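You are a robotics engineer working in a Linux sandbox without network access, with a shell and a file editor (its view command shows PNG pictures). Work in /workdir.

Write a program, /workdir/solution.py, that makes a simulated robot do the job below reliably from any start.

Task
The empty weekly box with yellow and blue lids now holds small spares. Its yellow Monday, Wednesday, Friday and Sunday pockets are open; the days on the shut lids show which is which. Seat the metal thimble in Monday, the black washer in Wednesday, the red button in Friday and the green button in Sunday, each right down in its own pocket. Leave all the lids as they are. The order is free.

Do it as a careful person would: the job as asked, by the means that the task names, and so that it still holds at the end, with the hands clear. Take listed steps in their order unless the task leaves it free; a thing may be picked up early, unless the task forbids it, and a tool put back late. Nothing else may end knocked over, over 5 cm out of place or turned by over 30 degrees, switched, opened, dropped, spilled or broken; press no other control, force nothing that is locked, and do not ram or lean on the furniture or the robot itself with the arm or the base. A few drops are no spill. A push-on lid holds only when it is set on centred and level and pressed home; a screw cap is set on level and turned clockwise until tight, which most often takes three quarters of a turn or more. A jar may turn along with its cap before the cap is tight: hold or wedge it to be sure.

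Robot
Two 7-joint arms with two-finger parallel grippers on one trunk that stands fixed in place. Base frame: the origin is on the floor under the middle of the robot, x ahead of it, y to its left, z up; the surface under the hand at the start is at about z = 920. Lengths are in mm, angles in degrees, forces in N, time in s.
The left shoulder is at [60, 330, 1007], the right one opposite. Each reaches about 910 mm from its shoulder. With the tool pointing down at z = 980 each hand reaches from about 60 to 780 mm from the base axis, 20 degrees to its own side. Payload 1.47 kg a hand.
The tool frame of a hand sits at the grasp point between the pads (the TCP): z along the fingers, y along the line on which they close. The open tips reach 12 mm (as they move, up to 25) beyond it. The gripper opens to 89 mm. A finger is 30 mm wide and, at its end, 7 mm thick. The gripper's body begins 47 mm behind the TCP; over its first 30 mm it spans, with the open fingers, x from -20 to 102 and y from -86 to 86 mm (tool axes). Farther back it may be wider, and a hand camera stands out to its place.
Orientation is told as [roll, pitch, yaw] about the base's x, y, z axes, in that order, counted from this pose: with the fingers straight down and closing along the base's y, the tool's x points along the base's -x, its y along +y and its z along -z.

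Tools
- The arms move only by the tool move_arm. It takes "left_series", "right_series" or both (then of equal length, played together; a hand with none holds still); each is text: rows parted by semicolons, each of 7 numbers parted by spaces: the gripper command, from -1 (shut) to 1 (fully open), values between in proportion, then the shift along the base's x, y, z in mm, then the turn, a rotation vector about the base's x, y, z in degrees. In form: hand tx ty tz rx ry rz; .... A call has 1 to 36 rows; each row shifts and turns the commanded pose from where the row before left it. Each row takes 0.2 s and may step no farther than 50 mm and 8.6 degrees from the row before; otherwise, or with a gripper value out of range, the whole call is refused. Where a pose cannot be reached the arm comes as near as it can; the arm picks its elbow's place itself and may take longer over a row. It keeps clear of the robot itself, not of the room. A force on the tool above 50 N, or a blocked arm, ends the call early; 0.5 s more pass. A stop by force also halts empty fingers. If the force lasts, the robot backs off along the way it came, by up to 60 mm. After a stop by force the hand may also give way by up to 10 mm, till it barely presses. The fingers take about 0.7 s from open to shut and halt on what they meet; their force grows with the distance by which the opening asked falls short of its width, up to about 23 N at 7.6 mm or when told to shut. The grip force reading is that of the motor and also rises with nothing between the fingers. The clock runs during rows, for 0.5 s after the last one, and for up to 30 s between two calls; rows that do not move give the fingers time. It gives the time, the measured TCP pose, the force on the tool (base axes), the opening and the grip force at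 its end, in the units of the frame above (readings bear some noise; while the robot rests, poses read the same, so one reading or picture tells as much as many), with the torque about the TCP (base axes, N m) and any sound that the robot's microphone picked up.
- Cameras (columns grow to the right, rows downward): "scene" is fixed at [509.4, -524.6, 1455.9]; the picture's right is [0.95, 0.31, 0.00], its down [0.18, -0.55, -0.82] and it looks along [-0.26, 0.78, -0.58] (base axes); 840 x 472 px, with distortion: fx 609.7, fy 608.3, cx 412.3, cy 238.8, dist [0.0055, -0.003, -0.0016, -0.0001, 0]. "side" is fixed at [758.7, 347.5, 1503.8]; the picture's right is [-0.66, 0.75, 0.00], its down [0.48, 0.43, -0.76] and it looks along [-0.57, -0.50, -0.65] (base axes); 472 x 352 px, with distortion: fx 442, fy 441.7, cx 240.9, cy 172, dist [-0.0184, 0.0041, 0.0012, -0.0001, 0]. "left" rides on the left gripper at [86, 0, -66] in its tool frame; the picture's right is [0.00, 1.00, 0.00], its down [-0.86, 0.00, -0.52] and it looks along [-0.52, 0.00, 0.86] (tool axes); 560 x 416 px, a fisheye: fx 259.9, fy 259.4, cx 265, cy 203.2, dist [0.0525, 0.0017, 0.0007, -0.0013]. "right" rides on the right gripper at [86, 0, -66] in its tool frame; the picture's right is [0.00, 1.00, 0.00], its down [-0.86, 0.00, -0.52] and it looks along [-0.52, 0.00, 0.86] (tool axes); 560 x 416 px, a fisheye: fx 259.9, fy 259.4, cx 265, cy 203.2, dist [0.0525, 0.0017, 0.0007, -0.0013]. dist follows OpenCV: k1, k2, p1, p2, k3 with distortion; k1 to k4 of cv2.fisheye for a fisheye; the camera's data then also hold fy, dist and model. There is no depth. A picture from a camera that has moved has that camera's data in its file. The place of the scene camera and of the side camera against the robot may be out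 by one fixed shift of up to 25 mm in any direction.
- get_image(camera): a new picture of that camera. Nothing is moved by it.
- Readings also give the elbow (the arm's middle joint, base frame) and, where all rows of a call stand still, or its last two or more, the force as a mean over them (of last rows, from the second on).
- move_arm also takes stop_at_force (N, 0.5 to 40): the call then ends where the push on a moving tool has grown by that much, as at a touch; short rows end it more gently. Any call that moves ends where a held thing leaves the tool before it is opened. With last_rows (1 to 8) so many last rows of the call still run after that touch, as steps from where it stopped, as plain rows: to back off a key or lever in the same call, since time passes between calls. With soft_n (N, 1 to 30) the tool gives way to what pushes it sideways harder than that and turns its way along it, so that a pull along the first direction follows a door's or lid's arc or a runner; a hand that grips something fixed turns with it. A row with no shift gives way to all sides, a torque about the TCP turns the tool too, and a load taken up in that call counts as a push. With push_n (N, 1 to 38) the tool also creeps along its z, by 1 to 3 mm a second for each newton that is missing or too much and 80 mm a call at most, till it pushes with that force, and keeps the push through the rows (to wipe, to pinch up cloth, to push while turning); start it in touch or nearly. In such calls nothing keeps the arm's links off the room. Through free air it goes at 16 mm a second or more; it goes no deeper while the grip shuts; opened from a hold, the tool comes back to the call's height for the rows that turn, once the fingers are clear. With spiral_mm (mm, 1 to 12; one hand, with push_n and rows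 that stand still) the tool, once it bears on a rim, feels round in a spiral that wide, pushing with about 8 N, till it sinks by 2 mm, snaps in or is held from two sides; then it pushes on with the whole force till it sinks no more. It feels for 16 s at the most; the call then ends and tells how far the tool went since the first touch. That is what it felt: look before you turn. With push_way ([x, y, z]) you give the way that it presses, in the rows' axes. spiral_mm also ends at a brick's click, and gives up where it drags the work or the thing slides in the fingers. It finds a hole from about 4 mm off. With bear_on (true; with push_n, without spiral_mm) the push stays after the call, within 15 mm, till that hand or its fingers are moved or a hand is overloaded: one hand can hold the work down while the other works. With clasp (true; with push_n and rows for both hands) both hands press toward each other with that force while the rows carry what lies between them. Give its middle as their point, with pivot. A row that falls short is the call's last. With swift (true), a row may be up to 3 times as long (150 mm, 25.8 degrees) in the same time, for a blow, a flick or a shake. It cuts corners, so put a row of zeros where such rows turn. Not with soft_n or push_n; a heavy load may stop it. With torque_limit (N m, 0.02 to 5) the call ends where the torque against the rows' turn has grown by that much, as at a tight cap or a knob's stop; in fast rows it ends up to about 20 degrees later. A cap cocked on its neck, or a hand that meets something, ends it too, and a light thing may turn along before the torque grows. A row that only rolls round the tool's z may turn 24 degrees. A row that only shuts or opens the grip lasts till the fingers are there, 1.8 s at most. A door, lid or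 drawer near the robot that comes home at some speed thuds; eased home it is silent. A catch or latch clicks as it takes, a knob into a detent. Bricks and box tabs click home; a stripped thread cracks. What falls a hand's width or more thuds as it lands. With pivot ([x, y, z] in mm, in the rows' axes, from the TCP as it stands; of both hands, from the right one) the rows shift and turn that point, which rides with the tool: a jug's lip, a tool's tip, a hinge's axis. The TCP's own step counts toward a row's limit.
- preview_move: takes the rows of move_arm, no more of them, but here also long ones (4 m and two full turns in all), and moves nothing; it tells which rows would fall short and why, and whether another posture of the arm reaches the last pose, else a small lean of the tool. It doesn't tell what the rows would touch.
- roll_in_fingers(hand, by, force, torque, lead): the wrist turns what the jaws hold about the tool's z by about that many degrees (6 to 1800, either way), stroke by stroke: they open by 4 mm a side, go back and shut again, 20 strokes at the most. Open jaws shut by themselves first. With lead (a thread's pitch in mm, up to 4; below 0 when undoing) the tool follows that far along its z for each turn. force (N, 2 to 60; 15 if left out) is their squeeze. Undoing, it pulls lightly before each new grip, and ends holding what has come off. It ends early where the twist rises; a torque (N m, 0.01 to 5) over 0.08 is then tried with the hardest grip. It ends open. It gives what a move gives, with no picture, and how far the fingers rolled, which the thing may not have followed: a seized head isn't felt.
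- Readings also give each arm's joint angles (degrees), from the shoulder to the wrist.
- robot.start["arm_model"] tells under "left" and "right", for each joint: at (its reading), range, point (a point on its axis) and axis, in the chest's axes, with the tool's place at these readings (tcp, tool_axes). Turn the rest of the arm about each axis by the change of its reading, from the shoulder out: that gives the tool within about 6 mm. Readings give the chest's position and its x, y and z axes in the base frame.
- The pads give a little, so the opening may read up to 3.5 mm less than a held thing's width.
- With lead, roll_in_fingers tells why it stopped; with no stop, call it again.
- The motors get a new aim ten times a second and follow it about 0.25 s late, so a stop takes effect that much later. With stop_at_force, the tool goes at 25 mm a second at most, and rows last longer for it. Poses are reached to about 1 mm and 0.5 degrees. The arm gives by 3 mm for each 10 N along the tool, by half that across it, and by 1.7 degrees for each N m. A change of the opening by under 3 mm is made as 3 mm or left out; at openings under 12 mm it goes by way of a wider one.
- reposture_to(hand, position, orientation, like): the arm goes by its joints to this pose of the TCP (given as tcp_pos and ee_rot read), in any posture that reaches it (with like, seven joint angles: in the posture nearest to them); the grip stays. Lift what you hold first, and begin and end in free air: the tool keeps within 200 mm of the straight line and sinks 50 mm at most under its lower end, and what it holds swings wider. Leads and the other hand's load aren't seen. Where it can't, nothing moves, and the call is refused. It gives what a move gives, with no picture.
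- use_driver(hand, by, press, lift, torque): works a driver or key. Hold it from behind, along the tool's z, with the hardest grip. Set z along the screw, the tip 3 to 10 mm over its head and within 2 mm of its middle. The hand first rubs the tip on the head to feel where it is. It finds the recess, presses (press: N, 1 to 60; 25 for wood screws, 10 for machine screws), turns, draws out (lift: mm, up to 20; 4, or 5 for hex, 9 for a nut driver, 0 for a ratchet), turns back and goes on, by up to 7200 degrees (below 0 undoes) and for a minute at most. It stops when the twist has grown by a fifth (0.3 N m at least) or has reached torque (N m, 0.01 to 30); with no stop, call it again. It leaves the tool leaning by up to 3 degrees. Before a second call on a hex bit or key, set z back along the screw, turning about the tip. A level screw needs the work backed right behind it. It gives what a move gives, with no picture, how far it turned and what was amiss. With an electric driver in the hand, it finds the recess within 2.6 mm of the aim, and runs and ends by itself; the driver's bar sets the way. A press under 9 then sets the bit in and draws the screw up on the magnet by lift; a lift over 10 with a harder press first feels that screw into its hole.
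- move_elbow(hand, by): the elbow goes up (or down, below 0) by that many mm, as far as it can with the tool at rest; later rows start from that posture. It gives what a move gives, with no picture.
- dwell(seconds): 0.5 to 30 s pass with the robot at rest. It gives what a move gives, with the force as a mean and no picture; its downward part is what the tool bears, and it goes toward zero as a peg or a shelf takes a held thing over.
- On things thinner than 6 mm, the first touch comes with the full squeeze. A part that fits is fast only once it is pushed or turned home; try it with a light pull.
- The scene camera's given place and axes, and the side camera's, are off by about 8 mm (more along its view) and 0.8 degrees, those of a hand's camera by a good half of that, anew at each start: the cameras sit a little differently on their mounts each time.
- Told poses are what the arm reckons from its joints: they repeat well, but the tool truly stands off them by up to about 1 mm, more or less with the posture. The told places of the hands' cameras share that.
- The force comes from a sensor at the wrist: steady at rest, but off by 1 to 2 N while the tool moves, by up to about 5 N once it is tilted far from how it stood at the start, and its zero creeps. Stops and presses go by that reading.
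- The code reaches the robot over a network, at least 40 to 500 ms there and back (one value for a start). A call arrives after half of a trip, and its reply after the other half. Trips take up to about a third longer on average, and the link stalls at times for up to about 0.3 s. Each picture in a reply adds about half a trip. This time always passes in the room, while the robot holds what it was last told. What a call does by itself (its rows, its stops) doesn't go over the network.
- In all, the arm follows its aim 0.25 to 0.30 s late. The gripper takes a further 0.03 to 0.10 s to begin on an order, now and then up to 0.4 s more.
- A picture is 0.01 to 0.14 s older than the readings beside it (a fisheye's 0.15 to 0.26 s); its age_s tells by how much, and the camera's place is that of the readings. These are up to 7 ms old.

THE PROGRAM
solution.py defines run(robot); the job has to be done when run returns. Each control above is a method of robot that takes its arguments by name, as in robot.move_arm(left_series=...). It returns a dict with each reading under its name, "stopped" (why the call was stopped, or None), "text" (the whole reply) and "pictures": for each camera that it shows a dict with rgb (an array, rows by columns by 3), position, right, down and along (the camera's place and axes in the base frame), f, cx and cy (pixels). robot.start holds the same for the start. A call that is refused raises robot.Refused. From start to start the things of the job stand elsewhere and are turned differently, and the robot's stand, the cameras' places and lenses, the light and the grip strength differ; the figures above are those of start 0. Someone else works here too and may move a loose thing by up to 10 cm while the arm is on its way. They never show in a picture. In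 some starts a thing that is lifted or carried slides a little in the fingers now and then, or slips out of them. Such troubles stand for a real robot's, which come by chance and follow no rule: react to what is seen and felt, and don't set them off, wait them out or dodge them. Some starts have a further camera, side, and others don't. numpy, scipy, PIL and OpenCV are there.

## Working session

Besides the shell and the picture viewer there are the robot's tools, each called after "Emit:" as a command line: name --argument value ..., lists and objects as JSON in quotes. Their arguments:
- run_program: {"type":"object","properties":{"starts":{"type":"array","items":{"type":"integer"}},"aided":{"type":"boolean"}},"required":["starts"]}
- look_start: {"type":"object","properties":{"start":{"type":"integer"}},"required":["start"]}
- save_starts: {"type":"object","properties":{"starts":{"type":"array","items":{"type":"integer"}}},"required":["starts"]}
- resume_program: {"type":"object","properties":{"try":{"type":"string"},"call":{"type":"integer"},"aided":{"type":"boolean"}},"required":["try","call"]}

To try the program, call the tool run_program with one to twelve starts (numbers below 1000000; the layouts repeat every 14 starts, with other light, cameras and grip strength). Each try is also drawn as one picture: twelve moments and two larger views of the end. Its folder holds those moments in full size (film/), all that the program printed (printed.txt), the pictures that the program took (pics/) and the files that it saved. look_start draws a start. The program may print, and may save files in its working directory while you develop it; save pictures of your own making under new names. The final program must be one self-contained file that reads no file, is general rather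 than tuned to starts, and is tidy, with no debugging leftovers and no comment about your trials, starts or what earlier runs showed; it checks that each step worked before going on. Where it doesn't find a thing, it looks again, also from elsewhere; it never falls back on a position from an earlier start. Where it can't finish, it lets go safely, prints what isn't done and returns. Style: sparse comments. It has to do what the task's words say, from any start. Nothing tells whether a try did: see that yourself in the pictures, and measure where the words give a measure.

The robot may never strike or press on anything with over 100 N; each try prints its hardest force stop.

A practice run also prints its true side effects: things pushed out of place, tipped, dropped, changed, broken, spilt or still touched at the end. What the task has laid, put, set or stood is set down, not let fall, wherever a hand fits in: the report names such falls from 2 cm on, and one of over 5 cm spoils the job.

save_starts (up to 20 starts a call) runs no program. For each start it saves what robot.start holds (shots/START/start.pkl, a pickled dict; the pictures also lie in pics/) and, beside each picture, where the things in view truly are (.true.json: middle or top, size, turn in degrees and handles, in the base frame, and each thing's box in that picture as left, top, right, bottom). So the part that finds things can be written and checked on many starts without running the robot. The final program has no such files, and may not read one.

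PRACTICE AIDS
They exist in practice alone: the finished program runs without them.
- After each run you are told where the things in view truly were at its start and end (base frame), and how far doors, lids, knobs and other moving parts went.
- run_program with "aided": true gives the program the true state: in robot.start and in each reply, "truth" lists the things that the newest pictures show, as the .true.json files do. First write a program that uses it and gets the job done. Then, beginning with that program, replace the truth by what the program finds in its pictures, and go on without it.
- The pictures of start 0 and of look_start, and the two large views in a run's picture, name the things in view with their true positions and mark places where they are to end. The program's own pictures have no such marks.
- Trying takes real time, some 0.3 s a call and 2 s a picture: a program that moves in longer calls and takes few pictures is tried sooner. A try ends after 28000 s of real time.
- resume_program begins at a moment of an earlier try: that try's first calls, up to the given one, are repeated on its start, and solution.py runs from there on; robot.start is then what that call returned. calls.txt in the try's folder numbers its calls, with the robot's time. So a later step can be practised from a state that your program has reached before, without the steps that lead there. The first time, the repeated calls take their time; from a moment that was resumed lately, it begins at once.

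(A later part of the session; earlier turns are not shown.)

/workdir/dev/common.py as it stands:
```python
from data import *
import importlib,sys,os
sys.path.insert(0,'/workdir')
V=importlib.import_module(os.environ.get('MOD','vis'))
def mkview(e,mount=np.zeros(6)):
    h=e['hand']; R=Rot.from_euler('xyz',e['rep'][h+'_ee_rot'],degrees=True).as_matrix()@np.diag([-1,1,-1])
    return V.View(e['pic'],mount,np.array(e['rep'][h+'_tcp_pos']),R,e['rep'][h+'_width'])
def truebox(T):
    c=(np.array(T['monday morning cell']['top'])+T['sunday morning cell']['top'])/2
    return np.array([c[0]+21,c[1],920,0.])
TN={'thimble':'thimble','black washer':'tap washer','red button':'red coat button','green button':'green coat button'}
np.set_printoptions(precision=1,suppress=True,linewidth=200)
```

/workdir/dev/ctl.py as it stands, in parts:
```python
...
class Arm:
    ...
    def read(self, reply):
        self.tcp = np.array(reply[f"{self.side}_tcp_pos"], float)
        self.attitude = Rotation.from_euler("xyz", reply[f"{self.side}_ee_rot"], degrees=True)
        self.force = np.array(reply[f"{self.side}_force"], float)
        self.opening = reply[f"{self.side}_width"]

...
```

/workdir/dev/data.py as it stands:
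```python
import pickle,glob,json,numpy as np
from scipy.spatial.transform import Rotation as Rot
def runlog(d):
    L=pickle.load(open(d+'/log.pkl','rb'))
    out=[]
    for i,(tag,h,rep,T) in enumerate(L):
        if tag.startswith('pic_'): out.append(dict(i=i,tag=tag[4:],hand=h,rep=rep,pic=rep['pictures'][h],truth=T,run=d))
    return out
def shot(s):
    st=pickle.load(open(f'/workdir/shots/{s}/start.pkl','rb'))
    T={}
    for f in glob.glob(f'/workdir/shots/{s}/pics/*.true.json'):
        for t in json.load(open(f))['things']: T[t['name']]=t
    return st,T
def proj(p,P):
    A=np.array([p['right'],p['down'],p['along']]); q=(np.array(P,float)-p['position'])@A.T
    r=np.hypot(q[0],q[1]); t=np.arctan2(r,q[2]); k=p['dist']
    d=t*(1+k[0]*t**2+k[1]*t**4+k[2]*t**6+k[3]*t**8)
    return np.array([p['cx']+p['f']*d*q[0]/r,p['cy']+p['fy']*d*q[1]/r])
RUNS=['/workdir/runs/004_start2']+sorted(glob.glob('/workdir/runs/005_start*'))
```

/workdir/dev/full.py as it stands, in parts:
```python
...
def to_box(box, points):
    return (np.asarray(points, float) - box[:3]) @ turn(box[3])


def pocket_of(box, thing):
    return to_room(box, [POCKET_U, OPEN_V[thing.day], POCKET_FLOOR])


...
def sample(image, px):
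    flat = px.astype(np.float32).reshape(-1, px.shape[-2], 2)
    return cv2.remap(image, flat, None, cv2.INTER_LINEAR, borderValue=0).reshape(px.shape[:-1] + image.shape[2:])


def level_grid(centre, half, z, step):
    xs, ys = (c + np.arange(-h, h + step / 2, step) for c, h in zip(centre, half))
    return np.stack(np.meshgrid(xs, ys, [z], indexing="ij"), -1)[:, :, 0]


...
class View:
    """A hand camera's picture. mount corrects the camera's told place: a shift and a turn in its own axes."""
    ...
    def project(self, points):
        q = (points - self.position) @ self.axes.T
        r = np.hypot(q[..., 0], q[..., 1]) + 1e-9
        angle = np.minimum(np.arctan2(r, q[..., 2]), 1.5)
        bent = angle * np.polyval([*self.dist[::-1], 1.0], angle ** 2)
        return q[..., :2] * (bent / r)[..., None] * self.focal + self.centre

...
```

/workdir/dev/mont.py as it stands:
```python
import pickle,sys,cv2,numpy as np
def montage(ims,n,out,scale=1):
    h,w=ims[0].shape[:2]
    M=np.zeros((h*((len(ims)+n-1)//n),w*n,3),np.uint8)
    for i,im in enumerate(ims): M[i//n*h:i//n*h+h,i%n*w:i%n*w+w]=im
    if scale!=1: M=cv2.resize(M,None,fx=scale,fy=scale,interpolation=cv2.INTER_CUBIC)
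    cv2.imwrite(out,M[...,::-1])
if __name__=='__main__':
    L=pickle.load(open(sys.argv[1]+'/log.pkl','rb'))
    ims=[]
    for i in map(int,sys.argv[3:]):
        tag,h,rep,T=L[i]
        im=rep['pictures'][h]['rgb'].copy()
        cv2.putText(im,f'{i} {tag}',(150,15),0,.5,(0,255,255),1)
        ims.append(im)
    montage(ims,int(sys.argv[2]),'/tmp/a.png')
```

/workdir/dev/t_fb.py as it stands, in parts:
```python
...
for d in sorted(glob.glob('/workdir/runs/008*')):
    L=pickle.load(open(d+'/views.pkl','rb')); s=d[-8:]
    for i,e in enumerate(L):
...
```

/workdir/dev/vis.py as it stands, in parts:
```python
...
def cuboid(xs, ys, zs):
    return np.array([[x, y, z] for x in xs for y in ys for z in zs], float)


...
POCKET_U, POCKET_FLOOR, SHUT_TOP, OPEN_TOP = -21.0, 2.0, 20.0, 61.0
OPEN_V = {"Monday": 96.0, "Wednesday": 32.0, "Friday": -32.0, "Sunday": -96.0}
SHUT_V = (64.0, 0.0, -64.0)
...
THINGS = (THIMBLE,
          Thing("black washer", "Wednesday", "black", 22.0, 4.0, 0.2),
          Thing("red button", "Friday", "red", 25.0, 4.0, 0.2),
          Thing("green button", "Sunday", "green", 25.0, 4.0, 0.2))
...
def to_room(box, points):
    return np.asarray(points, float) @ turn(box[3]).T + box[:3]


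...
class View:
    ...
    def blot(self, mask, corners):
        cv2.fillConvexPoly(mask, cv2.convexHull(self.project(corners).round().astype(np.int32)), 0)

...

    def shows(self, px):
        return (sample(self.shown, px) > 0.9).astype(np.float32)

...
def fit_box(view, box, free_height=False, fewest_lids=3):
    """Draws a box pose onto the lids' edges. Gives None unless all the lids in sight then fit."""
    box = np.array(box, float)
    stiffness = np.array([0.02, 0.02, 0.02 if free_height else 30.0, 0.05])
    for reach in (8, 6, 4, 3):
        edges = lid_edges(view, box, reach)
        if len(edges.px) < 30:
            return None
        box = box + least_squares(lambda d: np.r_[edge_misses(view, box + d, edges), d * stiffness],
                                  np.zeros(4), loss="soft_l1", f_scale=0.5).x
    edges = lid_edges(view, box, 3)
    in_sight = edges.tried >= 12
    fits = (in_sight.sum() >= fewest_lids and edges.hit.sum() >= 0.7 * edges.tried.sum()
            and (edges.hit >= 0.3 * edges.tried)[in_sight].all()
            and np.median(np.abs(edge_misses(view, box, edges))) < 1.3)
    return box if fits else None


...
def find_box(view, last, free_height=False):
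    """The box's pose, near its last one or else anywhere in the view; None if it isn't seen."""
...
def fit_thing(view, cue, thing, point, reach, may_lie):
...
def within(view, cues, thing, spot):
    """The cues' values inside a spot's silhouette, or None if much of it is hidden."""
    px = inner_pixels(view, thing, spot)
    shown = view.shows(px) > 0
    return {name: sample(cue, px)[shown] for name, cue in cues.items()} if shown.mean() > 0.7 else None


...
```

```bash
cd /workdir/runs && grep -v "^    \|^  PIC" 008_start606/out.txt | cut -c1-220 | sed -n 1,200p
```

```text
park park_all_but r 3.7 [ 299.8 -380.1 1149.7] err [-0.2 -0.1 -0.3] yaw 0 F [ 0.3 -0.3  0. ] w 88.8 
hand_over_to sightings l 6.1 [ 557.2  -36.9 1020.2] err [ 0.2 -0.1  0.2] yaw -30.7 F [ 0.  -0.4 -0.4] w 88.8 
hand_over_to sightings l 9.6 [ 557.2  -36.6 1020.5] err [0.2 0.2 0.5] yaw 59.3 F [-0.1 -0.4 -0.1] w 88.8 
hand_over_to sightings l 12.3 [ 536.3  -37.1 1030. ] err [-0.7 -0.6  0. ] yaw -0.7 F [-0.5  0.  -0.1] w 88.8 
hand_over_to sightings l 13.9 [ 528.5    3.5 1099.9] err [ 0.  -0.1 -0.1] yaw -0.7 F [0.2 0.  0.1] w 88.8 
sightings hover_over l 15.3 [ 531.3    9.8 1099.4] err [ 0.4  0.  -0. ] yaw -0.2 F [ 0.1  0.  -0.1] w 88.8 
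hover_over approach l 17.5 [ 433.7  131.3 1019. ] err [-0.4  0.  -0.4] yaw -0.2 F [ 0.2 -0.1  0. ] w 38.4 
move approach l 18.9 [ 428.9  131.1 1020. ] err [0.3 0.1 0.6] yaw 0.3 F [ 0.1 -0.2 -0.3] w 38.4 
move approach l 21.7 [428.3 131.  974.6] err [-0.3 -0.   0.2] yaw 0.3 F [ 0.  -0.1  0. ] w 38.4 
move take l 24.0 [428.5 130.7 948.5] err [ 0.1 -0.6  0. ] yaw 0.3 F [ 0.2 -0.2  0.1] w 38.4 
lower take l 26.3 [428.6 130.4 944.5] err [ 0.2 -0.6  6. ] yaw None F [-0.3  0.1  0.3] w 38.4 STOP stopped in row 8 (left hand): the force on the tool changed by as much
move take l 27.4 [428.4 130.9 953.2] err [-0.2  0.5  0.3] yaw 0.3 F [ 0.  -0.4  0.1] w 38.4 
grip take l 28.9 [428.4 130.9 953.1] err [-0.1  0.2  0. ] yaw None F [ 0.1 -0.3  0.1] w 16.4 
carry bring_before_pocket l 30.1 [429.1 130.6 990.6] err [ 0.5  0.2 -0.3] yaw 0.3 F [ 0.  -0.3 -0.4] w 16.4 
carry bring_before_pocket l 32.2 [505.5  43.3 990.4] err [ 0.7 -0.3 -0.5] yaw 0.3 F [ 0.   0.  -0.3] w 16.4 
carry put_in l 33.9 [562.4  45.4 991. ] err [0.4 0.2 0.1] yaw -0.1 F [-0.3 -0.4 -0.2] w 16.4 
move settle l 36.3 [562.   44.9 972.4] err [-0.4 -0.3  0.4] yaw -0.5 F [-0.3 -0.3 -0.1] w 16.4 
lower put_in l 38.4 [561.9  45.2 966.5] err [-0.3  0.2 -0.5] yaw None F [-0.3 -0.5 -0.1] w 16.4 
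grip put_in l 39.6 [561.9  45.2 966.6] err [-0.1  0.1 -0.2] yaw None F [-0.1 -0.5  0. ] w 22.1 
move put_in l 41.0 [ 556.7   45.3 1021.7] err [-0.3  0.1  0. ] yaw None F [-0.2 -0.2 -0.1] w 22.1 
is_seated seat l 42.3 [ 605.6   45.  1020.6] err [0.3 0.2 0.1] yaw -0.5 F [-0.2 -0.5 -0.3] w 88.8 
sightings hover_over l 44.0 [ 530.1   11.  1101. ] err [-0.   0.6  0.5] yaw -0.2 F [-0.1 -0.1  0.1] w 88.8 
park park_all_but l 47.3 [ 300.3  380.4 1149.9] err [ 0.3  0.4 -0.1] yaw 0 F [-0.1 -0.5 -0.4] w 88.8 
hand_over_to hover_over r 50.7 [ 559.6  -70.  1019.5] err [-0.  -0.1 -1. ] yaw 29.6 F [0.2 0.2 0.6] w 88.8 
hand_over_to hover_over r 54.1 [ 559.8  -70.4 1020.3] err [ 0.2 -0.5 -0.2] yaw -60.4 F [-0.2  0.1  0.3] w 88.8 
hand_over_to hover_over r 56.8 [ 539.2  -69.6 1029.9] err [-0.4  0.2 -0.6] yaw -0.4 F [0.7 0.5 1.6] w 88.8 
hand_over_to hover_over r 58.5 [ 530.8 -110.  1100.3] err [ 0.5 -0.3 -0.2] yaw -0.4 F [-0.1 -0.7  0.4] w 88.8 
hover_over approach r 60.5 [ 466.8  -31.2 1020.7] err [-0.7  0.4  0.2] yaw 0.2 F [ 0.2 -0.2  0.8] w 38.0 
move approach r 62.0 [ 461.7  -32.8 1019.4] err [ 0.2 -0.2 -0.8] yaw 0.1 F [0.3 0.  0.1] w 38.0 
move approach r 64.6 [461.6 -31.7 975.1] err [ 0.1  0.9 -0.1] yaw 0.1 F [0.2 0.  0.3] w 38.0 
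move take r 66.9 [461.  -32.  949.2] err [ 0.  -0.2 -0.1] yaw 0.1 F [0.1 0.1 0.5] w 38.0 
lower take r 68.9 [461.4 -32.2 944.2] err [ 0.4 -0.3  4.9] yaw None F [0.3 0.  0.7] w 38.0 STOP stopped in row 7 (right hand): the force on the tool changed by as muc
move take r 70.1 [461.4 -31.7 945.3] err [0.  0.5 0. ] yaw 0.1 F [ 0.  -0.1  0.2] w 38.0 
grip take r 71.6 [461.2 -31.7 945.2] err [-0.2  0.3 -0.1] yaw None F [ 0.3 -0.1  0.4] w 22.1 
carry bring_before_pocket r 72.8 [461.2 -32.1 983.9] err [-0.2  0.1  0.6] yaw 0.1 F [ 0.1 -0.2  0.2] w 22.1 
carry bring_before_pocket r 74.3 [506.3 -18.4 982.6] err [-0.  -0.1 -0.7] yaw 0.1 F [ 0.2 -0.1  0.2] w 22.1 
carry put_in r 76.0 [562.5 -18.4 983. ] err [-0.6  0.3 -0.3] yaw 0.0 F [-0.1 -0.2  0.3] w 22.1 
move settle r 77.8 [562.7 -18.7 971.4] err [ 0.5 -0.1 -0.3] yaw 0.1 F [0.  0.  0.1] w 22.1 
lower put_in r 79.7 [562.7 -18.1 966.9] err [0.2 0.6 0.2] yaw None F [0.3 0.1 0.4] w 22.1 
grip put_in r 80.9 [562.7 -18.1 967. ] err [0.1 0.3 0.2] yaw None F [ 0.3 -0.1  0.3] w 28.3 
move put_in r 82.4 [ 557.1  -19.2 1022. ] err [-0.5 -1.   0.1] yaw None F [ 0.  -0.2  0.2] w 28.3 
is_seated seat r 83.6 [ 605.3  -18.5 1019.7] err [ 0.1 -0.2 -0.4] yaw 0.1 F [0.2 0.  0.1] w 88.8 
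sightings hover_over r 85.7 [ 530.3 -110.7 1099.7] err [-0.3  0.  -0.4] yaw 0.1 F [ 0.1 -0.2  0. ] w 88.8 
hover_over approach r 88.0 [ 431.    39.5 1019.8] err [-0.2  0.1 -0.3] yaw 0.3 F [ 0.  -0.4  0. ] w 38.4 
move approach r 89.4 [ 426.6   39.3 1020. ] err [ 0.6 -0.4 -0.1] yaw -0.0 F [0.2 0.1 0.4] w 38.4 
move approach r 92.0 [426.2  39.3 975.4] err [ 0.2 -0.4  0.3] yaw -0.0 F [0.2 0.2 0.2] w 38.4 
move take r 94.3 [425.6  39.9 949.6] err [ 0.4 -0.3  0.4] yaw -0.0 F [0.3 0.2 0.2] w 38.4 
lower take r 96.5 [425.7  39.9 944.2] err [ 0.3 -0.1  5. ] yaw None F [0.1 0.  0.4] w 38.4 STOP stopped in row 8 (right hand): the force on the tool changed by as muc
move take r 97.6 [426.1  40.3 945.5] err [0.4 0.4 0.3] yaw -0.0 F [ 0.1 -0.1  0.1] w 38.4 
grip take r 98.9 [426.1  40.2 945.5] err [0.2 0.1 0.1] yaw None F [0.4 0.1 0.2] w 24.4 
carry bring_before_pocket r 100.1 [424.9  39.7 983.7] err [-0.8 -0.2  0.5] yaw -0.0 F [ 0.2 -0.2  0.1] w 24.4 
carry bring_before_pocket r 102.6 [507.2 -82.7 983. ] err [-0.  -0.  -0.2] yaw -0.0 F [0.  0.  0.2] w 24.4 
carry put_in r 104.3 [562.4 -82.4 982.8] err [-0.1 -0.5 -0.4] yaw 0.0 F [ 0.6 -0.3  0.1] w 24.4 
move settle r 106.1 [562.7 -82.5 971.7] err [0.3 0.1 0.1] yaw 0.1 F [0.3 0.2 0.1] w 24.4 
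lower put_in r 108.2 [562.6 -82.7 967.2] err [ 0.1 -0.1  0.6] yaw None F [ 0.5 -0.1  0. ] w 24.4 
grip put_in r 109.5 [562.6 -82.7 967.2] err [ 0.  -0.1  0.3] yaw None F [0.4 0.2 0.1] w 30.0 
move put_in r 110.9 [ 557.2  -81.9 1021.6] err [-0.4  0.8 -0.5] yaw None F [ 0.2 -0.2  0.3] w 30.0 
is_seated seat r 112.2 [ 605.1  -81.8 1020.5] err [-0.   0.2  0.4] yaw 0.1 F [0.5 0.4 0.2] w 88.8 
sightings hover_over r 113.9 [ 529.7 -110.  1100.1] err [-0.4  0.3  0. ] yaw 0.1 F [0.1 0.1 0.4] w 88.8 
hover_over approach r 115.8 [ 567.1 -195.7 1019.7] err [-0.2 -0.6 -0.3] yaw 0.3 F [ 0.  -0.1 -0.3] w 38.0 
move approach r 119.4 [ 567.3 -189.9 1019.5] err [-0.2 -0.8 -0.5] yaw -89.8 F [ 0.3 -0.1  0.1] w 38.0 
move approach r 122.1 [ 567.4 -189.6  974.7] err [-0.1 -0.5 -0.3] yaw -89.8 F [0.4 0.2 0.2] w 38.0 
move take r 124.3 [ 568.  -190.5  949.1] err [-0.3 -0.2 -0. ] yaw -89.8 F [0.  0.1 0.2] w 38.0 
lower take r 126.3 [ 568.5 -190.3  944.4] err [0.4 0.1 5.3] yaw None F [ 0.2 -0.4  0.8] w 38.0 STOP stopped in row 7 (right hand): the force on the tool changed by as muc
move take r 127.5 [ 567.7 -190.9  945.2] err [-0.8 -0.6 -0.2] yaw -89.8 F [ 0.1 -0.2  0. ] w 38.0 
grip take r 128.7 [ 567.7 -191.   945.3] err [-0.4 -0.4 -0. ] yaw None F [ 0.4 -0.2  0.2] w 24.4 
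carry bring_before_pocket r 130.0 [ 568.1 -190.2  983.9] err [-0.4  0.1  0.5] yaw -89.8 F [ 0.2 -0.1  0. ] w 24.4 
carry bring_before_pocket r 131.0 [ 568.7 -205.5  983.7] err [ 0.2 -0.6  0.3] yaw -89.8 F [ 0.4  0.4 -0.2] w 24.4 
carry bring_before_pocket r 132.7 [ 506.2 -205.2  983.1] err [ 0.5 -0.1 -0.3] yaw -89.8 F [ 0.5 -0.1 -0.2] w 24.4 
carry bring_before_pocket r 135.9 [ 506.4 -145.9  983. ] err [ 0.9  0.2 -0.4] yaw 0.2 F [ 0.2 -0.3  0.1] w 24.4 
carry put_in r 137.6 [ 563.9 -147.   983. ] err [ 0.4 -0.5 -0.4] yaw 0.1 F [ 0.3 -0.1  0.4] w 24.4 
SETBACK <run_path>.Setback: the box is no longer where it was seen
back_off _b r 138.8 [ 563.8 -146.9  983. ] err [ 0.3 -0.4 -0.4] yaw 0.1 F [0.3 0.  0.3] w 24.4 
back_off _b r 140.3 [ 505.1 -146.3  983.4] err [-0.4 -0.2 -0. ] yaw 0.2 F [0.6 0.  0.3] w 24.4 
back_off _b r 143.6 [ 505.5 -205.2  984.1] err [-0.2 -0.1  0.7] yaw -89.8 F [0.3 0.5 0.3] w 24.4 
back_off _b r 145.3 [ 568.5 -204.9  983.4] err [-0.  0. -0.] yaw -89.8 F [0.1 0.1 0.2] w 24.4 
back_off _b r 146.4 [ 568.5 -189.5  983.6] err [0.  0.8 0.2] yaw -89.8 F [ 0.5 -0.1  0.2] w 24.4 
back_off _b r 148.8 [ 568.2 -189.8  959.6] err [-0.3  0.5 14.2] yaw -89.8 F [0.2 0.3 0.5] w 4.0 STOP stopped in row 9 (right hand): the force on the tool changed by as muc
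grip back_off r 150.2 [ 568.3 -189.8  959.6] err [0.1 0.  0. ] yaw None F [0.3 0.4 0.5] w 38.0 
rise back_off r 151.7 [ 568.1 -190.4 1020.4] err [-0.1 -0.6  0.1] yaw None F [0.2 0.  0.1] w 38.0 
is_seated seat r 154.9 [ 605.3 -145.9 1020.4] err [ 0.1 -0.2  0. ] yaw 0.1 F [0.5 0.3 0.5] w 88.8 
is_seated seat r 156.2 [ 585.  -145.4 1020.2] err [-0.1  0.1 -0.2] yaw 0.1 F [0.6 0.1 0.3] w 88.8 
sightings hover_over r 157.8 [ 530.3 -109.3 1100.7] err [-0.2  0.8  0.4] yaw 0.2 F [0.2 0.3 0.2] w 88.8 
hover_over approach r 159.7 [ 579.6 -194.9 1020.1] err [ 0.2 -0.4 -0.2] yaw 0.3 F [0.2 0.1 0.2] w 37.6 
move approach r 163.4 [ 579.1 -188.3 1020.6] err [-0.8  0.2  0.3] yaw -89.9 F [0.6 0.  0.3] w 37.6 
move approach r 166.2 [ 578.9 -188.5  975.4] err [-1.  -0.   0.1] yaw -89.9 F [0.2 0.1 0.3] w 37.6 
move take r 168.5 [ 579.5 -188.2  950.1] err [-0.4  0.3  0.7] yaw -89.9 F [0.2 0.  0.4] w 37.6 
lower take r 170.6 [ 579.5 -188.3  944.6] err [-0.2  0.   5.2] yaw None F [0.2 0.1 0.4] w 37.6 STOP stopped in row 7 (right hand): the force on the tool changed by as muc
move take r 171.7 [ 579.6 -188.5  945.7] err [ 0.1 -0.2  0.1] yaw -89.9 F [0.2 0.1 0.2] w 37.6 
grip take r 173.2 [ 579.6 -188.4  945.7] err [0.1 0.  0. ] yaw None F [0.2 0.1 0.6] w 24.4 
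carry bring_before_pocket r 174.5 [ 579.7 -188.6  983.7] err [ 0.2 -0.3  0.1] yaw -89.9 F [0.2 0.1 0.3] w 5.2 STOP stopped in row 3 (right hand): the held thing left the tool; the comma
SETBACK <run_path>.Setback: it slipped out of the fingers
rise back_off r 175.7 [ 579.8 -189.  1020.6] err [ 0.1 -0.4  0.1] yaw None F [ 0.2 -0.1  0.3] w 5.2 
is_seated seat r 179.0 [ 606.1 -145.6 1020.1] err [ 0.5  0.4 -0.4] yaw 0.1 F [ 0.2 -0.2  0.4] w 88.8 
is_seated seat r 180.2 [ 585.4 -145.3 1020.8] err [0.1 0.6 0.3] yaw 0.1 F [0.2 0.2 0.5] w 88.8 
sightings hover_over r 181.9 [ 530.  -109.7 1100.6] err [ 0.3 -0.   0.1] yaw 0.2 F [0.4 0.  0.2] w 88.8 
hover_over approach r 184.0 [ 617.1 -197.  1020.6] err [ 0.4 -0.6  0.1] yaw 0.2 F [0.1 0.3 0. ] w 38.0 
move approach r 187.6 [ 615.8 -189.2 1021. ] err [-0.1  0.7  0.5] yaw -89.8 F [0.3 0.2 0.5] w 38.0 
move approach r 190.4 [ 615.6 -189.4  975.9] err [-0.3  0.5  0.4] yaw -89.8 F [0.1 0.2 0.4] w 38.0 
move take r 192.7 [ 617.  -190.9  948.8] err [-0.2  0.5 -0.8] yaw -89.8 F [0.5 0.2 0.3] w 38.0 
lower take r 194.7 [ 617.2 -191.1  944.7] err [0.1 0.  5.1] yaw None F [0.1 0.2 1. ] w 38.0 STOP stopped in row 7 (right hand): the force on the tool changed by as muc
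move take r 195.9 [ 617.  -191.3  945.3] err [-0.2 -0.2 -0.4] yaw -89.8 F [0.3 0.2 0.2] w 38.0 
grip take r 197.1 [ 617.  -191.3  945.4] err [-0.1 -0.1 -0.1] yaw None F [ 0.2 -0.1  0.6] w 24.4 
carry bring_before_pocket r 198.4 [ 616.7 -190.6  983.2] err [-0.5  0.5 -0.5] yaw -89.8 F [0.2 0.1 0.3] w 24.4 
carry bring_before_pocket r 199.4 [ 617.4 -205.1  984.1] err [0.2 0.1 0.4] yaw -89.8 F [0.2 0.4 0.5] w 24.4 
carry bring_before_pocket r 201.2 [ 504.3 -204.8  983.5] err [-0.8  0.8 -0.2] yaw -89.8 F [0.  0.  0.2] w 4.0 STOP stopped in row 7 (right hand): the held thing left the tool; the comma
SETBACK <run_path>.Setback: it slipped out of the fingers
rise back_off r 202.5 [ 504.4 -205.4 1020.6] err [ 0.1 -0.6 -0. ] yaw None F [ 0.4 -0.2  0.3] w 4.0  heard: thud, thud
is_seated seat r 205.7 [ 605.4 -145.8 1020.3] err [ 0.5  0.4 -0.3] yaw 0.2 F [0.4 0.2 0.5] w 88.8 
is_seated seat r 207.0 [ 584.9 -145.9 1020.5] err [-0.   0.1 -0.1] yaw 0.1 F [0.7 0.1 0.5] w 88.8 
sightings hover_over r 208.7 [ 529.8 -110.6 1100.6] err [-0.5 -0.3  0. ] yaw 0.2 F [0.6 0.3 0.8] w 88.8 
sightings hover_over r 210.4 [ 420.3  -90.5 1101.1] err [-0.7  0.3  0.5] yaw 0.2 F [0.5 0.  0.4] w 88.8 
sightings hover_over r 213.0 [ 460.9 -289.6 1101.1] err [-0.1 -0.1  0.5] yaw -0.1 F [0.3 0.4 0.1] w 88.8 
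sightings hover_over r 215.4 [ 611.1 -268.6 1100.2] err [ 1.  -0.  -0.4] yaw 0.0 F [0.3 0.4 0.5] w 88.8 
park park_all_but r 220.0 [ 300.1 -380.3 1150.2] err [ 0.1 -0.3  0.2] yaw 0 F [0.6 0.1 0.3] w 88.8 
hand_over_to sightings l 223.4 [ 559.1  -29.7 1019.3] err [-0.1 -0.  -1.3] yaw -29.9 F [-0.5 -0.5  0. ] w 88.8 
hand_over_to sightings l 226.9 [ 559.2  -29.5 1021.1] err [-0.   0.2  0.5] yaw 60.1 F [-0.8 -0.5 -0.1] w 88.8 
hand_over_to sightings l 229.6 [ 539.   -29.2 1030.9] err [-0.2  0.5  0.3] yaw 0.1 F [-0.8 -0.6  0.2] w 88.8 
hand_over_to sightings l 231.2 [ 530.1    9.8 1101.2] err [-0.  -0.5  0.6] yaw 0.1 F [-0.6 -0.3 -0.2] w 88.8 
sightings hover_over l 232.6 [ 530.7   10.3 1099.9] err [-0.1  0.5 -0.3] yaw -0.1 F [-0.6 -0.4  0. ] w 88.8 
sightings hover_over l 234.4 [ 419.9  -10.9 1100.6] err [-0.5 -0.3  0.4] yaw -0.1 F [-0.4 -0.4  0. ] w 88.8 
sightings hover_over l 236.7 [ 459.9  189.2 1100.2] err [ 0.1  0.4 -0. ] yaw -0.1 F [-0.5 -0.5 -0.4] w 88.8 
sightings hover_over l 238.8 [ 609.2  168.2 1100.2] err [ 0.7 -0.2 -0. ] yaw 0.3 F [-0.6 -0.4  0.1] w 88.8 
SETBACK <run_path>.Setback: it was not found
park park_all_but l 241.9 [ 299.5  379.9 1149.8] err [-0.5 -0.1 -0.2] yaw 0 F [-0.5 -0.5 -0.2] w 88.8 
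hand_over_to is_seated r 245.1 [ 559.6  -71.9 1020.1] err [ 0.3 -0.2 -0.2] yaw 30.0 F [0.3 0.2 0.4] w 88.8 
hand_over_to is_seated r 248.5 [ 560.   -71.3 1020.2] err [ 0.7  0.4 -0.1] yaw -60.0 F [0.4 0.4 0.4] w 88.8 
hand_over_to is_seated r 251.2 [ 539.4  -71.7 1031.1] err [0.1 0.  0.8] yaw 0.0 F [1.1 0.8 1.6] w 88.8 
hand_over_to is_seated r 252.9 [ 531.1 -111.9 1100. ] err [ 0.8 -0.2 -0.3] yaw 0.0 F [0.6 0.2 0.6] w 88.8 
is_seated seat r 254.8 [ 604.3 -147.9 1019.2] err [ 0.1 -0.5 -0.3] yaw -0.9 F [0.4 0.4 0.6] w 88.8 
is_seated seat r 256.1 [ 584.6 -145.  1019.6] err [-0.5  0.7  0.1] yaw -0.8 F [0.5 0.4 0.1] w 88.8 
sightings hover_over r 257.8 [ 531.1 -110.1 1099.6] err [0.2 0.3 0.2] yaw -0.8 F [0.3 0.1 0.7] w 88.8 
sightings hover_over r 259.5 [ 420.9  -91.  1099.3] err [ 0.3 -0.2 -0.1] yaw -0.6 F [0.4 0.5 0.2] w 88.8 
sightings hover_over r 261.8 [ 456.9 -293.2 1099.2] err [-0.1 -0.8 -0.2] yaw -0.9 F [0.3 0.4 0.5] w 88.8 
sightings hover_over r 263.8 [ 608.2 -274.  1099.4] err [-0.8  0.1  0. ] yaw -1.0 F [0.3 0.2 0.5] w 88.8 
park park_all_but r 266.7 [ 299.6 -379.9 1149.8] err [-0.4  0.1 -0.2] yaw 0 F [0.3 0.3 0.3] w 88.8 
hand_over_to sightings l 270.1 [ 563.6  -30.3 1019.6] err [0.3 1.1 0.2] yaw -30.9 F [-0.5 -0.3 -0.2] w 88.8 
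hand_over_to sightings l 273.6 [ 563.2  -30.7 1020.5] err [-0.1  0.7  1.1] yaw 59.1 F [-0.2 -0.4 -0.1] w 88.8 
hand_over_to sightings l 276.2 [ 543.3  -30.1 1030.1] err [-0.   0.9  0.7] yaw -0.9 F [-0.7 -0.3  0. ] w 88.8 
hand_over_to sightings l 277.9 [ 535.3    9.3 1099.9] err [0.3 0.2 0.5] yaw -0.9 F [-0.4 -0.3  0.3] w 88.8 
sightings hover_over l 279.3 [ 531.     9.9 1100.7] err [ 0.  -0.4  0. ] yaw -0.3 F [-0.2 -0.5  0.2] w 88.8 
sightings hover_over l 281.1 [ 420.9   -9.3 1100.5] err [ 0.2 -0.6 -0.2] yaw -0.5 F [-0.4 -0.4  0.2] w 88.8 
sightings hover_over l 283.4 [ 463.9  191.  1100.3] err [ 0.2 -0.  -0.4] yaw -0.9 F [-0.4 -0.6 -0.1] w 88.8 
sightings hover_over l 285.5 [ 608.6  168.5 1100.5] err [-0.1 -0.5 -0.2] yaw 0.0 F [-0.3 -0.3  0.1] w 88.8 
SETBACK <run_path>.Setback: it was not found
park park_all_but l 288.8 [ 298.8  380.5 1149.5] err [-1.2  0.5 -0.5] yaw 0 F [-0.1 -0.2  0.3] w 88.8 
hand_over_to is_seated r 291.9 [ 558.5  -69.6 1020.5] err [ 0.1  0.1 -0.2] yaw 29.8 F [0.1 0.5 0.4] w 88.8 
hand_over_to is_seated r 295.4 [ 558.5  -69.9 1021.3] err [ 0.1 -0.2  0.6] yaw -60.2 F [0.2 0.2 0.1] w 88.8 
hand_over_to is_seated r 298.0 [ 538.1  -69.4 1030.6] err [-0.3  0.2 -0.1] yaw -0.2 F [0.5 0.9 1.4] w 88.8 
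hand_over_to is_seated r 299.7 [ 529.4 -110.3 1100.3] err [ 0.1 -0.7 -0.4] yaw -0.2 F [0.4 0.1 0.3] w 88.8 
is_seated seat r 301.5 [ 607.5 -146.7 1019.5] err [ 0.7 -0.6  0.1] yaw 0.8 F [0.4 0.  0.4] w 88.8 
is_seated seat r 302.7 [ 585.5 -147.4 1019.6] err [-0.1  0.4  0.2] yaw 0.7 F [0.1 0.5 0.3] w 88.8 
sightings hover_over r 304.4 [ 528.4 -111.1 1099. ] err [-0.8  0.6 -0.3] yaw 0.8 F [0.3 0.4 0.3] w 88.8 
sightings hover_over r 306.1 [ 420.1  -91.8 1099.8] err [ 0.  -0.1  0.5] yaw 1.1 F [0.5 0.1 0.3] w 88.8 
sightings hover_over r 308.4 [ 462.3 -289.  1099.4] err [0.3 0.1 0.1] yaw 0.6 F [0.1 0.5 0.4] w 88.8 
sightings hover_over r 310.4 [ 610.  -267.9 1099.4] err [ 0.2 -0.6  0.1] yaw 0.8 F [-0.1  0.3  0.3] w 88.8 
park park_all_but r 313.3 [ 300.5 -379.9 1150.1] err [0.5 0.1 0.1] yaw 0 F [-0.6  0.5  0.5] w 88.8 
hand_over_to sightings l 316.9 [ 556.7  -30.9 1019.5] err [ 0.3 -0.1  0.2] yaw -29.2 F [-0.4 -0.3  0.3] w 88.8 
hand_over_to sightings l 320.3 [ 556.9  -30.6 1019.9] err [0.5 0.2 0.6] yaw 60.8 F [-0.2 -0.4  0.2] w 88.8 
hand_over_to sightings l 323.0 [ 537.   -31.9 1029.6] err [ 0.6 -0.8  0.3] yaw 0.8 F [-1.  -0.4  0.3] w 88.8 
hand_over_to sightings l 324.8 [ 527.2    9.2 1099.6] err [0.3 0.5 0.3] yaw 0.8 F [-0.1 -0.5  0.3] w 88.8 
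sightings hover_over l 326.2 [ 530.4   10.  1100. ] err [-0.1  0.1 -0.5] yaw 0.1 F [-0.2 -0.3  0.2] w 88.8 
sightings hover_over l 327.9 [ 419.8  -10.2 1100.4] err [-0.8 -0.2 -0.1] yaw 0.1 F [-0.2 -0.8  0.5] w 88.8 
sightings hover_over l 330.2 [ 461.2  190.2 1100.2] err [ 0.4 -0.2 -0.3] yaw -0.0 F [-0.2 -0.2  0.2] w 88.8 
sightings hover_over l 332.1 [ 609.1  170.4 1100.4] err [ 0.4 -0.2 -0.1] yaw 0.5 F [-0.3 -0.5  0.1] w 88.8 
SETBACK <run_path>.Setback: it was not found
park park_all_but l 335.2 [ 300.2  380.5 1149.8] err [ 0.2  0.5 -0.2] yaw 0 F [-0.2 -0.1  0.3] w 88.8 
hand_over_to is_seated r 338.3 [ 561.4  -71.6 1020.5] err [0.2 0.6 0. ] yaw 30.3 F [0.4 0.6 0. ] w 88.8 
hand_over_to is_seated r 341.8 [ 561.7  -72.4 1020.4] err [ 0.5 -0.2 -0.1] yaw -59.7 F [0.3 0.5 0.4] w 88.8 
hand_over_to is_seated r 344.4 [ 540.8  -72.3 1030.2] err [-0.4  0.1 -0.3] yaw 0.3 F [1.  0.9 1.2] w 88.8 
hand_over_to is_seated r 346.1 [ 533.  -112.8 1101.2] err [ 0.6 -0.4  0.7] yaw 0.3 F [ 0.3 -0.1  0.6] w 88.8 
is_seated seat r 347.8 [ 606.1 -146.5 1019.7] err [ 0.  -0.1 -0.6] yaw 0.6 F [0.9 0.1 0.2] w 88.8 
is_seated seat r 349.1 [ 584.4 -146.8 1020.6] err [-1.   0.5  0.3] yaw 0.7 F [0.4 0.6 0.5] w 88.8 
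rise park r 351.0 [ 584.8 -146.7 1099.9] err [-0.1  0.3 -0.1] yaw None F [0.4 0.4 0.4] w 88.8 
park park_all_but r 353.8 [ 300.  -379.3 1149.4] err [ 0.   0.7 -0.6] yaw 0 F [0.5 0.3 0.3] w 88.8 
```

```bash
cd /workdir/dev && grep -n "PIC\|in_pocket" ../runs/008_start202/out.txt | head -30; python3 - <<'E'
import pickle,glob,cv2,numpy as np
from common import *
from mont import montage
ims=[]
for d in sorted(glob.glob('/workdir/runs/00[678]*')):
    L=pickle.load(open(d+'/views.pkl','rb'))
    for i,e in enumerate(L):
        if e['tag'].startswith('is_seated') and abs(V.to_box(e['box'],e['tcp'])[1]-96)<5:
            v=V.View(e['pic'],e['mount'],e['tcp'],e['axes'],e['opening'])
            c=v.project(V.pocket_of(e['box'],V.THIMBLE)+[0,0,8]).astype(int)
            im=cv2.resize(e['pic']['rgb'][c[1]-45:c[1]+45,c[0]-45:c[0]+45],None,fx=2.5,fy=2.5,interpolation=cv2.INTER_CUBIC)
            cv2.putText(im,d[-3:]+' %d u%d'%(i,V.to_box(e['box'],e['tcp'])[0]),(2,12),0,.45,(0,255,255),1); ims.append(im)
montage(ims,6,'/tmp/a.png')
E
```

```text
1:  PIC 0 seat/sight_box
6:  PIC 1 sightings/hand_over_to
10:  PIC 2 sightings/hand_over_to
14:  PIC 3 sightings/hand_over_to
18:  PIC 4 sightings/hand_over_to
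23:  PIC 5 sightings/look
28:  PIC 6 hover_over/look
35:  PIC 7 take/approach
44:  PIC 8 put_in/refit_box
47:  PIC 9 put_in/refit_box
54:  PIC 10 is_seated/look
57:    in_pocket ('thimble', False)
59:  PIC 11 is_seated/look
62:    in_pocket ('thimble', np.False_)
64:  PIC 12 sightings/look
69:  PIC 13 sightings/look
74:  PIC 14 sightings/look
79:  PIC 15 sightings/look
85:  PIC 16 sightings/hand_over_to
89:  PIC 17 sightings/hand_over_to
93:  PIC 18 sightings/hand_over_to
97:  PIC 19 sightings/hand_over_to
102:  PIC 20 sightings/look
107:  PIC 21 sightings/look
112:  PIC 22 sightings/look
118:  PIC 23 hover_over/hand_over_to
122:  PIC 24 hover_over/hand_over_to
126:  PIC 25 hover_over/hand_over_to
130:  PIC 26 hover_over/hand_over_to
135:  PIC 27 hover_over/look
```

View /tmp/a.png

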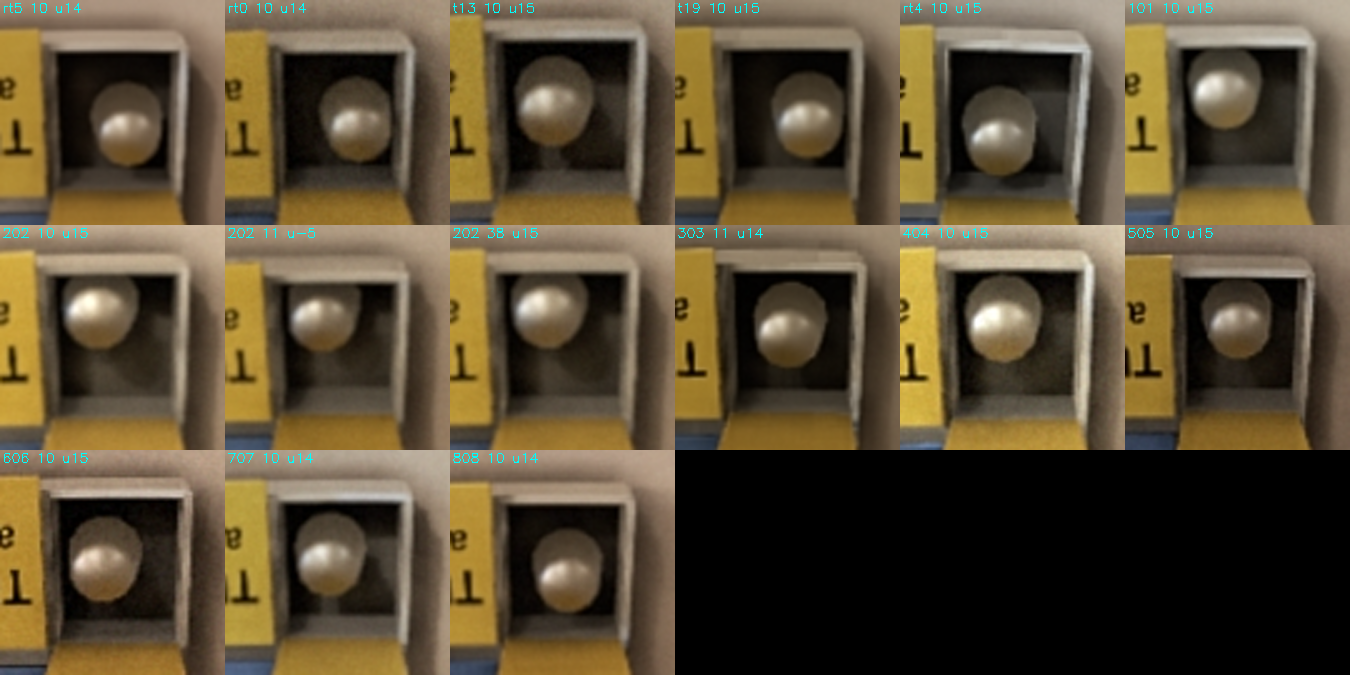

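```bash
cd /workdir/dev && cp vis.py vis_old.py && cp ctl.py ctl_old.py && python3 - <<'E'
s=open('vis.py').read()
s=s.replace('''    def shows(self, px):''','''    def through(self, corners):
        """The same view with all but an opening masked."""
        view, outside = copy.copy(self), np.ones_like(self.shown)
        self.blot(outside, corners)
        view.shown = self.shown * (1 - outside)
        return view

    def shows(self, px):''')
s=s.replace('''            and (edges.hit >= 0.3 * edges.tried)[in_sight].all()''','''            and (edges.hit >= 0.3 * edges.tried)[:len(SHUT_V)][in_sight[:len(SHUT_V)]].all()''')
open('vis.py','w').write(s)
E
cat > t_mouth.py <<'E'
import pickle,glob,cv2,numpy as np
from common import *
R={}
def probe(view,thing,box):
    cues = view.cues(V.to_room(box, [-100, 0, 0]))
    v0=V.OPEN_V[thing.day]
    view=view.through(V.to_room(box,V.cuboid((-40,-2),(v0-14,v0+14),[18])))
    cue = {"metal": cues["light"], "black": 2 * cues["black"]}.get(thing.colour, cues[thing.colour])
    spot = V.fit_thing(view, cue, thing, V.pocket_of(box, thing), 9, True)
    inside = V.within(view, cues, thing, spot)
    if inside is None: return (spot.score,np.nan,np.nan,np.nan,*(spot.point-V.pocket_of(box,thing))[:2])
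    return (spot.score,np.median(inside['light' if thing is V.THIMBLE else thing.colour]),np.percentile(inside['light'],85),inside['glint'].max(),*(spot.point-V.pocket_of(box,thing))[:2])
np.set_printoptions(precision=2)
for d in sorted(glob.glob('/workdir/runs/00[678]*')):
    L=pickle.load(open(d+'/views.pkl','rb'))
    first={}
    for i,e in enumerate(L):
        if not e['tag'].startswith('is_seated'): continue
        v=V.View(e['pic'],e['mount'],e['tcp'],e['axes'],e['opening']); box=V.find_box(v,e['box'])
        if box is None: print('nobox',d,i); box=e['box']
        vv=V.to_box(box,e['tcp'])[1]
        th=min(V.THINGS,key=lambda t:abs(V.OPEN_V[t.day]-vv))
        filled=not(th.day=='Sunday' and d[-3:] in('606','707'))
        R.setdefault((th.name,filled),[]).append(probe(v,th,box))
        k=V.THINGS.index(th)
        if not filled or k<3:
            day='Sunday' if not filled else V.THINGS[k+1].day
            for t in V.THINGS:
                old=V.OPEN_V[t.day]; V.OPEN_V[t.day+'_']=old; V.OPEN_V[t.day]={'Monday':96,'Wednesday':32,'Friday':-32,'Sunday':-96}[day]
                R.setdefault((t.name,False),[]).append(probe(v,t,box)); V.OPEN_V[t.day]=old
for k,r in sorted(R.items()):
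    r=np.array(r); print(k,len(r),'nan',np.isnan(r[:,1]).sum(),'min',np.nanmin(r,0),'max',np.nanmax(r,0))
E
python3 t_mouth.py
```

```text
('black washer', False) 81 nan 0 min [  0.22   0.94  -1.76   0.12 -10.   -10.  ] max [ 0.67  2.11 -0.85  1.05 10.    8.75]
('black washer', True) 17 nan 0 min [  0.31   1.34  -2.67   0.23 -10.   -10.  ] max [ 0.7   2.75 -0.83  0.85  6.5   6.  ]
('green button', False) 107 nan 6 min [ 0.09 -0.21 -1.35  0.13 -5.25 -1.5 ] max [ 0.25  0.06 -0.57  0.48 10.    5.5 ]
('green button', True) 10 nan 0 min [ 0.6   0.51 -2.43  0.38 -2.   -3.  ] max [ 0.85  1.43 -1.98  0.75  1.    2.25]
('red button', False) 81 nan 0 min [  0.04  -0.01  -1.77   0.12  -9.75 -10.  ] max [ 0.17  0.14 -0.58  0.82  8.75  9.  ]
('red button', True) 23 nan 0 min [ 0.63  0.83 -1.9   0.3  -2.25 -4.  ] max [ 0.9   1.35 -1.5   0.67  2.75  2.  ]
('thimble', False) 81 nan 7 min [  0.26  -1.38  -1.35   0.13 -13.25  -2.  ] max [ 0.58 -0.62 -0.57  0.54  3.25 15.75]
('thimble', True) 15 nan 0 min [ 0.75 -0.44 -0.05  0.9  -8.5  -4.  ] max [ 0.97 -0.23  0.15  1.26  4.5   4.25]
```

```bash
cd /workdir/dev && python3 - <<'E'
import pickle,glob,cv2,numpy as np
from common import *
from mont import montage
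ims=[]
for d in sorted(glob.glob('/workdir/runs/00[678]*'))[:12]:
    L=pickle.load(open(d+'/views.pkl','rb'))
    for vv,day in ((32,32),(32,-32)):
      for i,e in enumerate(L):
        if e['tag'].startswith('is_seated') and abs(V.to_box(e['box'],e['tcp'])[1]-vv)<5:
            v=V.View(e['pic'],e['mount'],e['tcp'],e['axes'],e['opening'])
            c=v.project(V.to_room(e['box'],[-21,day,10])).astype(int)
            im=cv2.resize(e['pic']['rgb'][c[1]-45:c[1]+45,c[0]-45:c[0]+45],None,fx=2.2,fy=2.2,interpolation=cv2.INTER_CUBIC)
            im=(255*(im/255.)**0.6).astype(np.uint8)
            cv2.putText(im,d[-3:]+' %d u%d'%(i,V.to_box(e['box'],e['tcp'])[0]),(2,12),0,.45,(0,255,255),1); ims.append(im); break
montage(ims,6,'/tmp/a.png')
E
```

```text
(no output)
```

View /tmp/a.png

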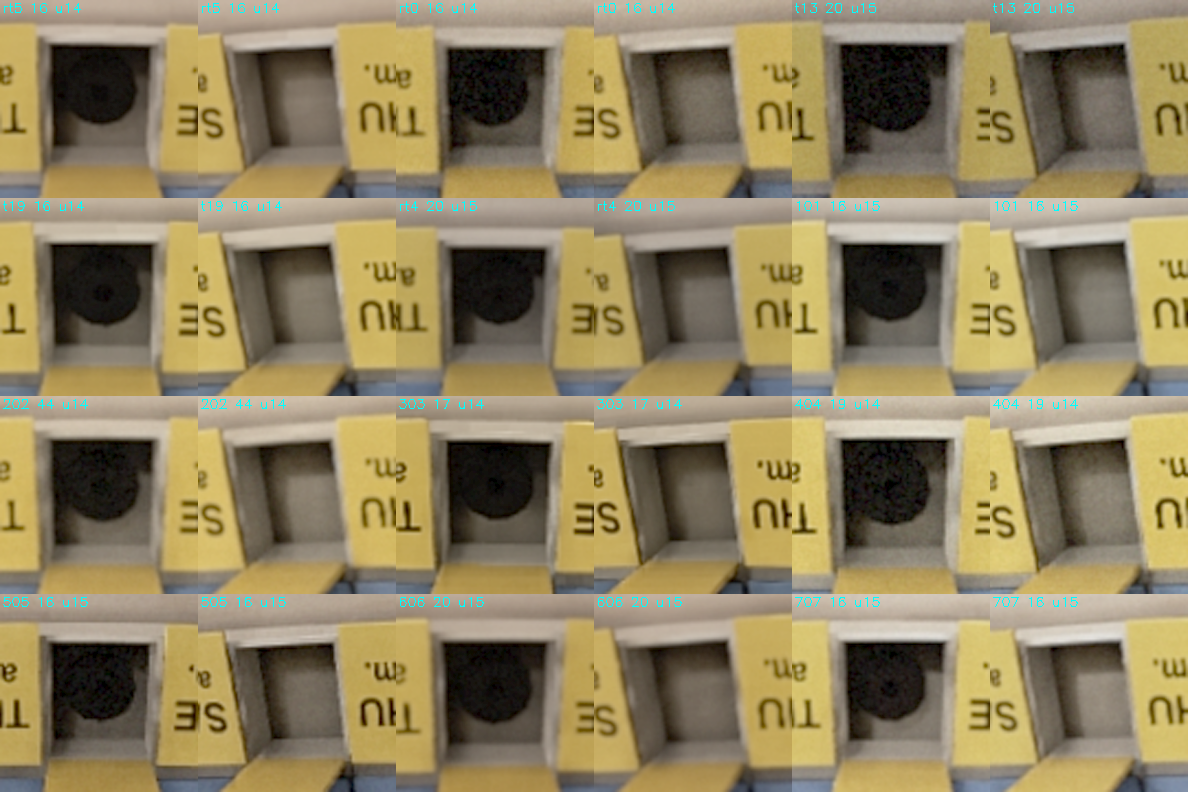

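```bash
cd /workdir/dev && cat > t_mouth.py <<'E'
import pickle,glob,cv2,numpy as np
from common import *
R={}
def probe(view,thing,box,v0):
    cues = view.cues(V.to_room(box, [-100, 0, 0]))
    px=view.project(V.to_room(box,V.level_grid((-21,v0),(16,12),min(2+thing.height,18),1)))
    if thing is V.THIMBLE: c=V.sample(cues['light'],px); return [(c>t).mean() for t in (-0.5,-0.4,-0.3,-0.2)]
    c=V.sample(cues[thing.colour],px)
    if thing.colour=='black': return [(c>t).mean() for t in (1.7,1.9,2.1,2.3)]
    return [(c>t).mean() for t in (0.2,0.3,0.4,0.5)]
np.set_printoptions(precision=2)
for d in sorted(glob.glob('/workdir/runs/00[678]*')):
    L=pickle.load(open(d+'/views.pkl','rb'))
    for i,e in enumerate(L):
        if not e['tag'].startswith('is_seated/look'): continue
        v=V.View(e['pic'],e['mount'],e['tcp'],e['axes'],e['opening']); box=V.find_box(v,e['box'])
        if box is None: print('nobox',d,i); box=e['box']
        vv=V.to_box(box,e['tcp'])[1]
        th=min(V.THINGS,key=lambda t:abs(V.OPEN_V[t.day]-vv))
        filled=not(th.day=='Sunday' and d[-3:] in('606','707'))
        k=V.THINGS.index(th)
        if filled: R.setdefault((th.name,filled),[]).append(probe(v,th,box,V.OPEN_V[th.day]))
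        if not filled or k<3:
            day='Sunday' if not filled else V.THINGS[k+1].day
            for t in V.THINGS: R.setdefault((t.name,False,not filled),[]).append(probe(v,t,box,V.OPEN_V[day]))
for k,r in sorted(R.items()):
    r=np.array(r); print(k,len(r),'min',np.nanmin(r,0),'max',np.nanmax(r,0))
E
python3 t_mouth.py
```

```text
('black washer', False, False) 41 min [0.18 0.08 0.02 0.  ] max [0.4  0.3  0.17 0.09]
('black washer', False, True) 24 min [0.16 0.09 0.02 0.01] max [0.4  0.22 0.13 0.05]
('black washer', True) 13 min [0.65 0.62 0.6  0.57] max [0.71 0.68 0.66 0.63]
('green button', False, False) 41 min [0. 0. 0. 0.] max [0. 0. 0. 0.]
('green button', False, True) 24 min [0. 0. 0. 0.] max [0. 0. 0. 0.]
('green button', True) 10 min [0.5  0.43 0.31 0.2 ] max [0.59 0.56 0.53 0.51]
('red button', False, False) 41 min [0. 0. 0. 0.] max [0.03 0.   0.   0.  ]
('red button', False, True) 24 min [0. 0. 0. 0.] max [0.04 0.   0.   0.  ]
('red button', True) 13 min [0.58 0.55 0.53 0.5 ] max [0.69 0.64 0.61 0.59]
('thimble', False, False) 41 min [0. 0. 0. 0.] max [0.08 0.01 0.   0.  ]
('thimble', False, True) 24 min [0. 0. 0. 0.] max [0.04 0.01 0.   0.  ]
('thimble', True) 15 min [0.09 0.07 0.06 0.04] max [0.12 0.1  0.08 0.07]
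```

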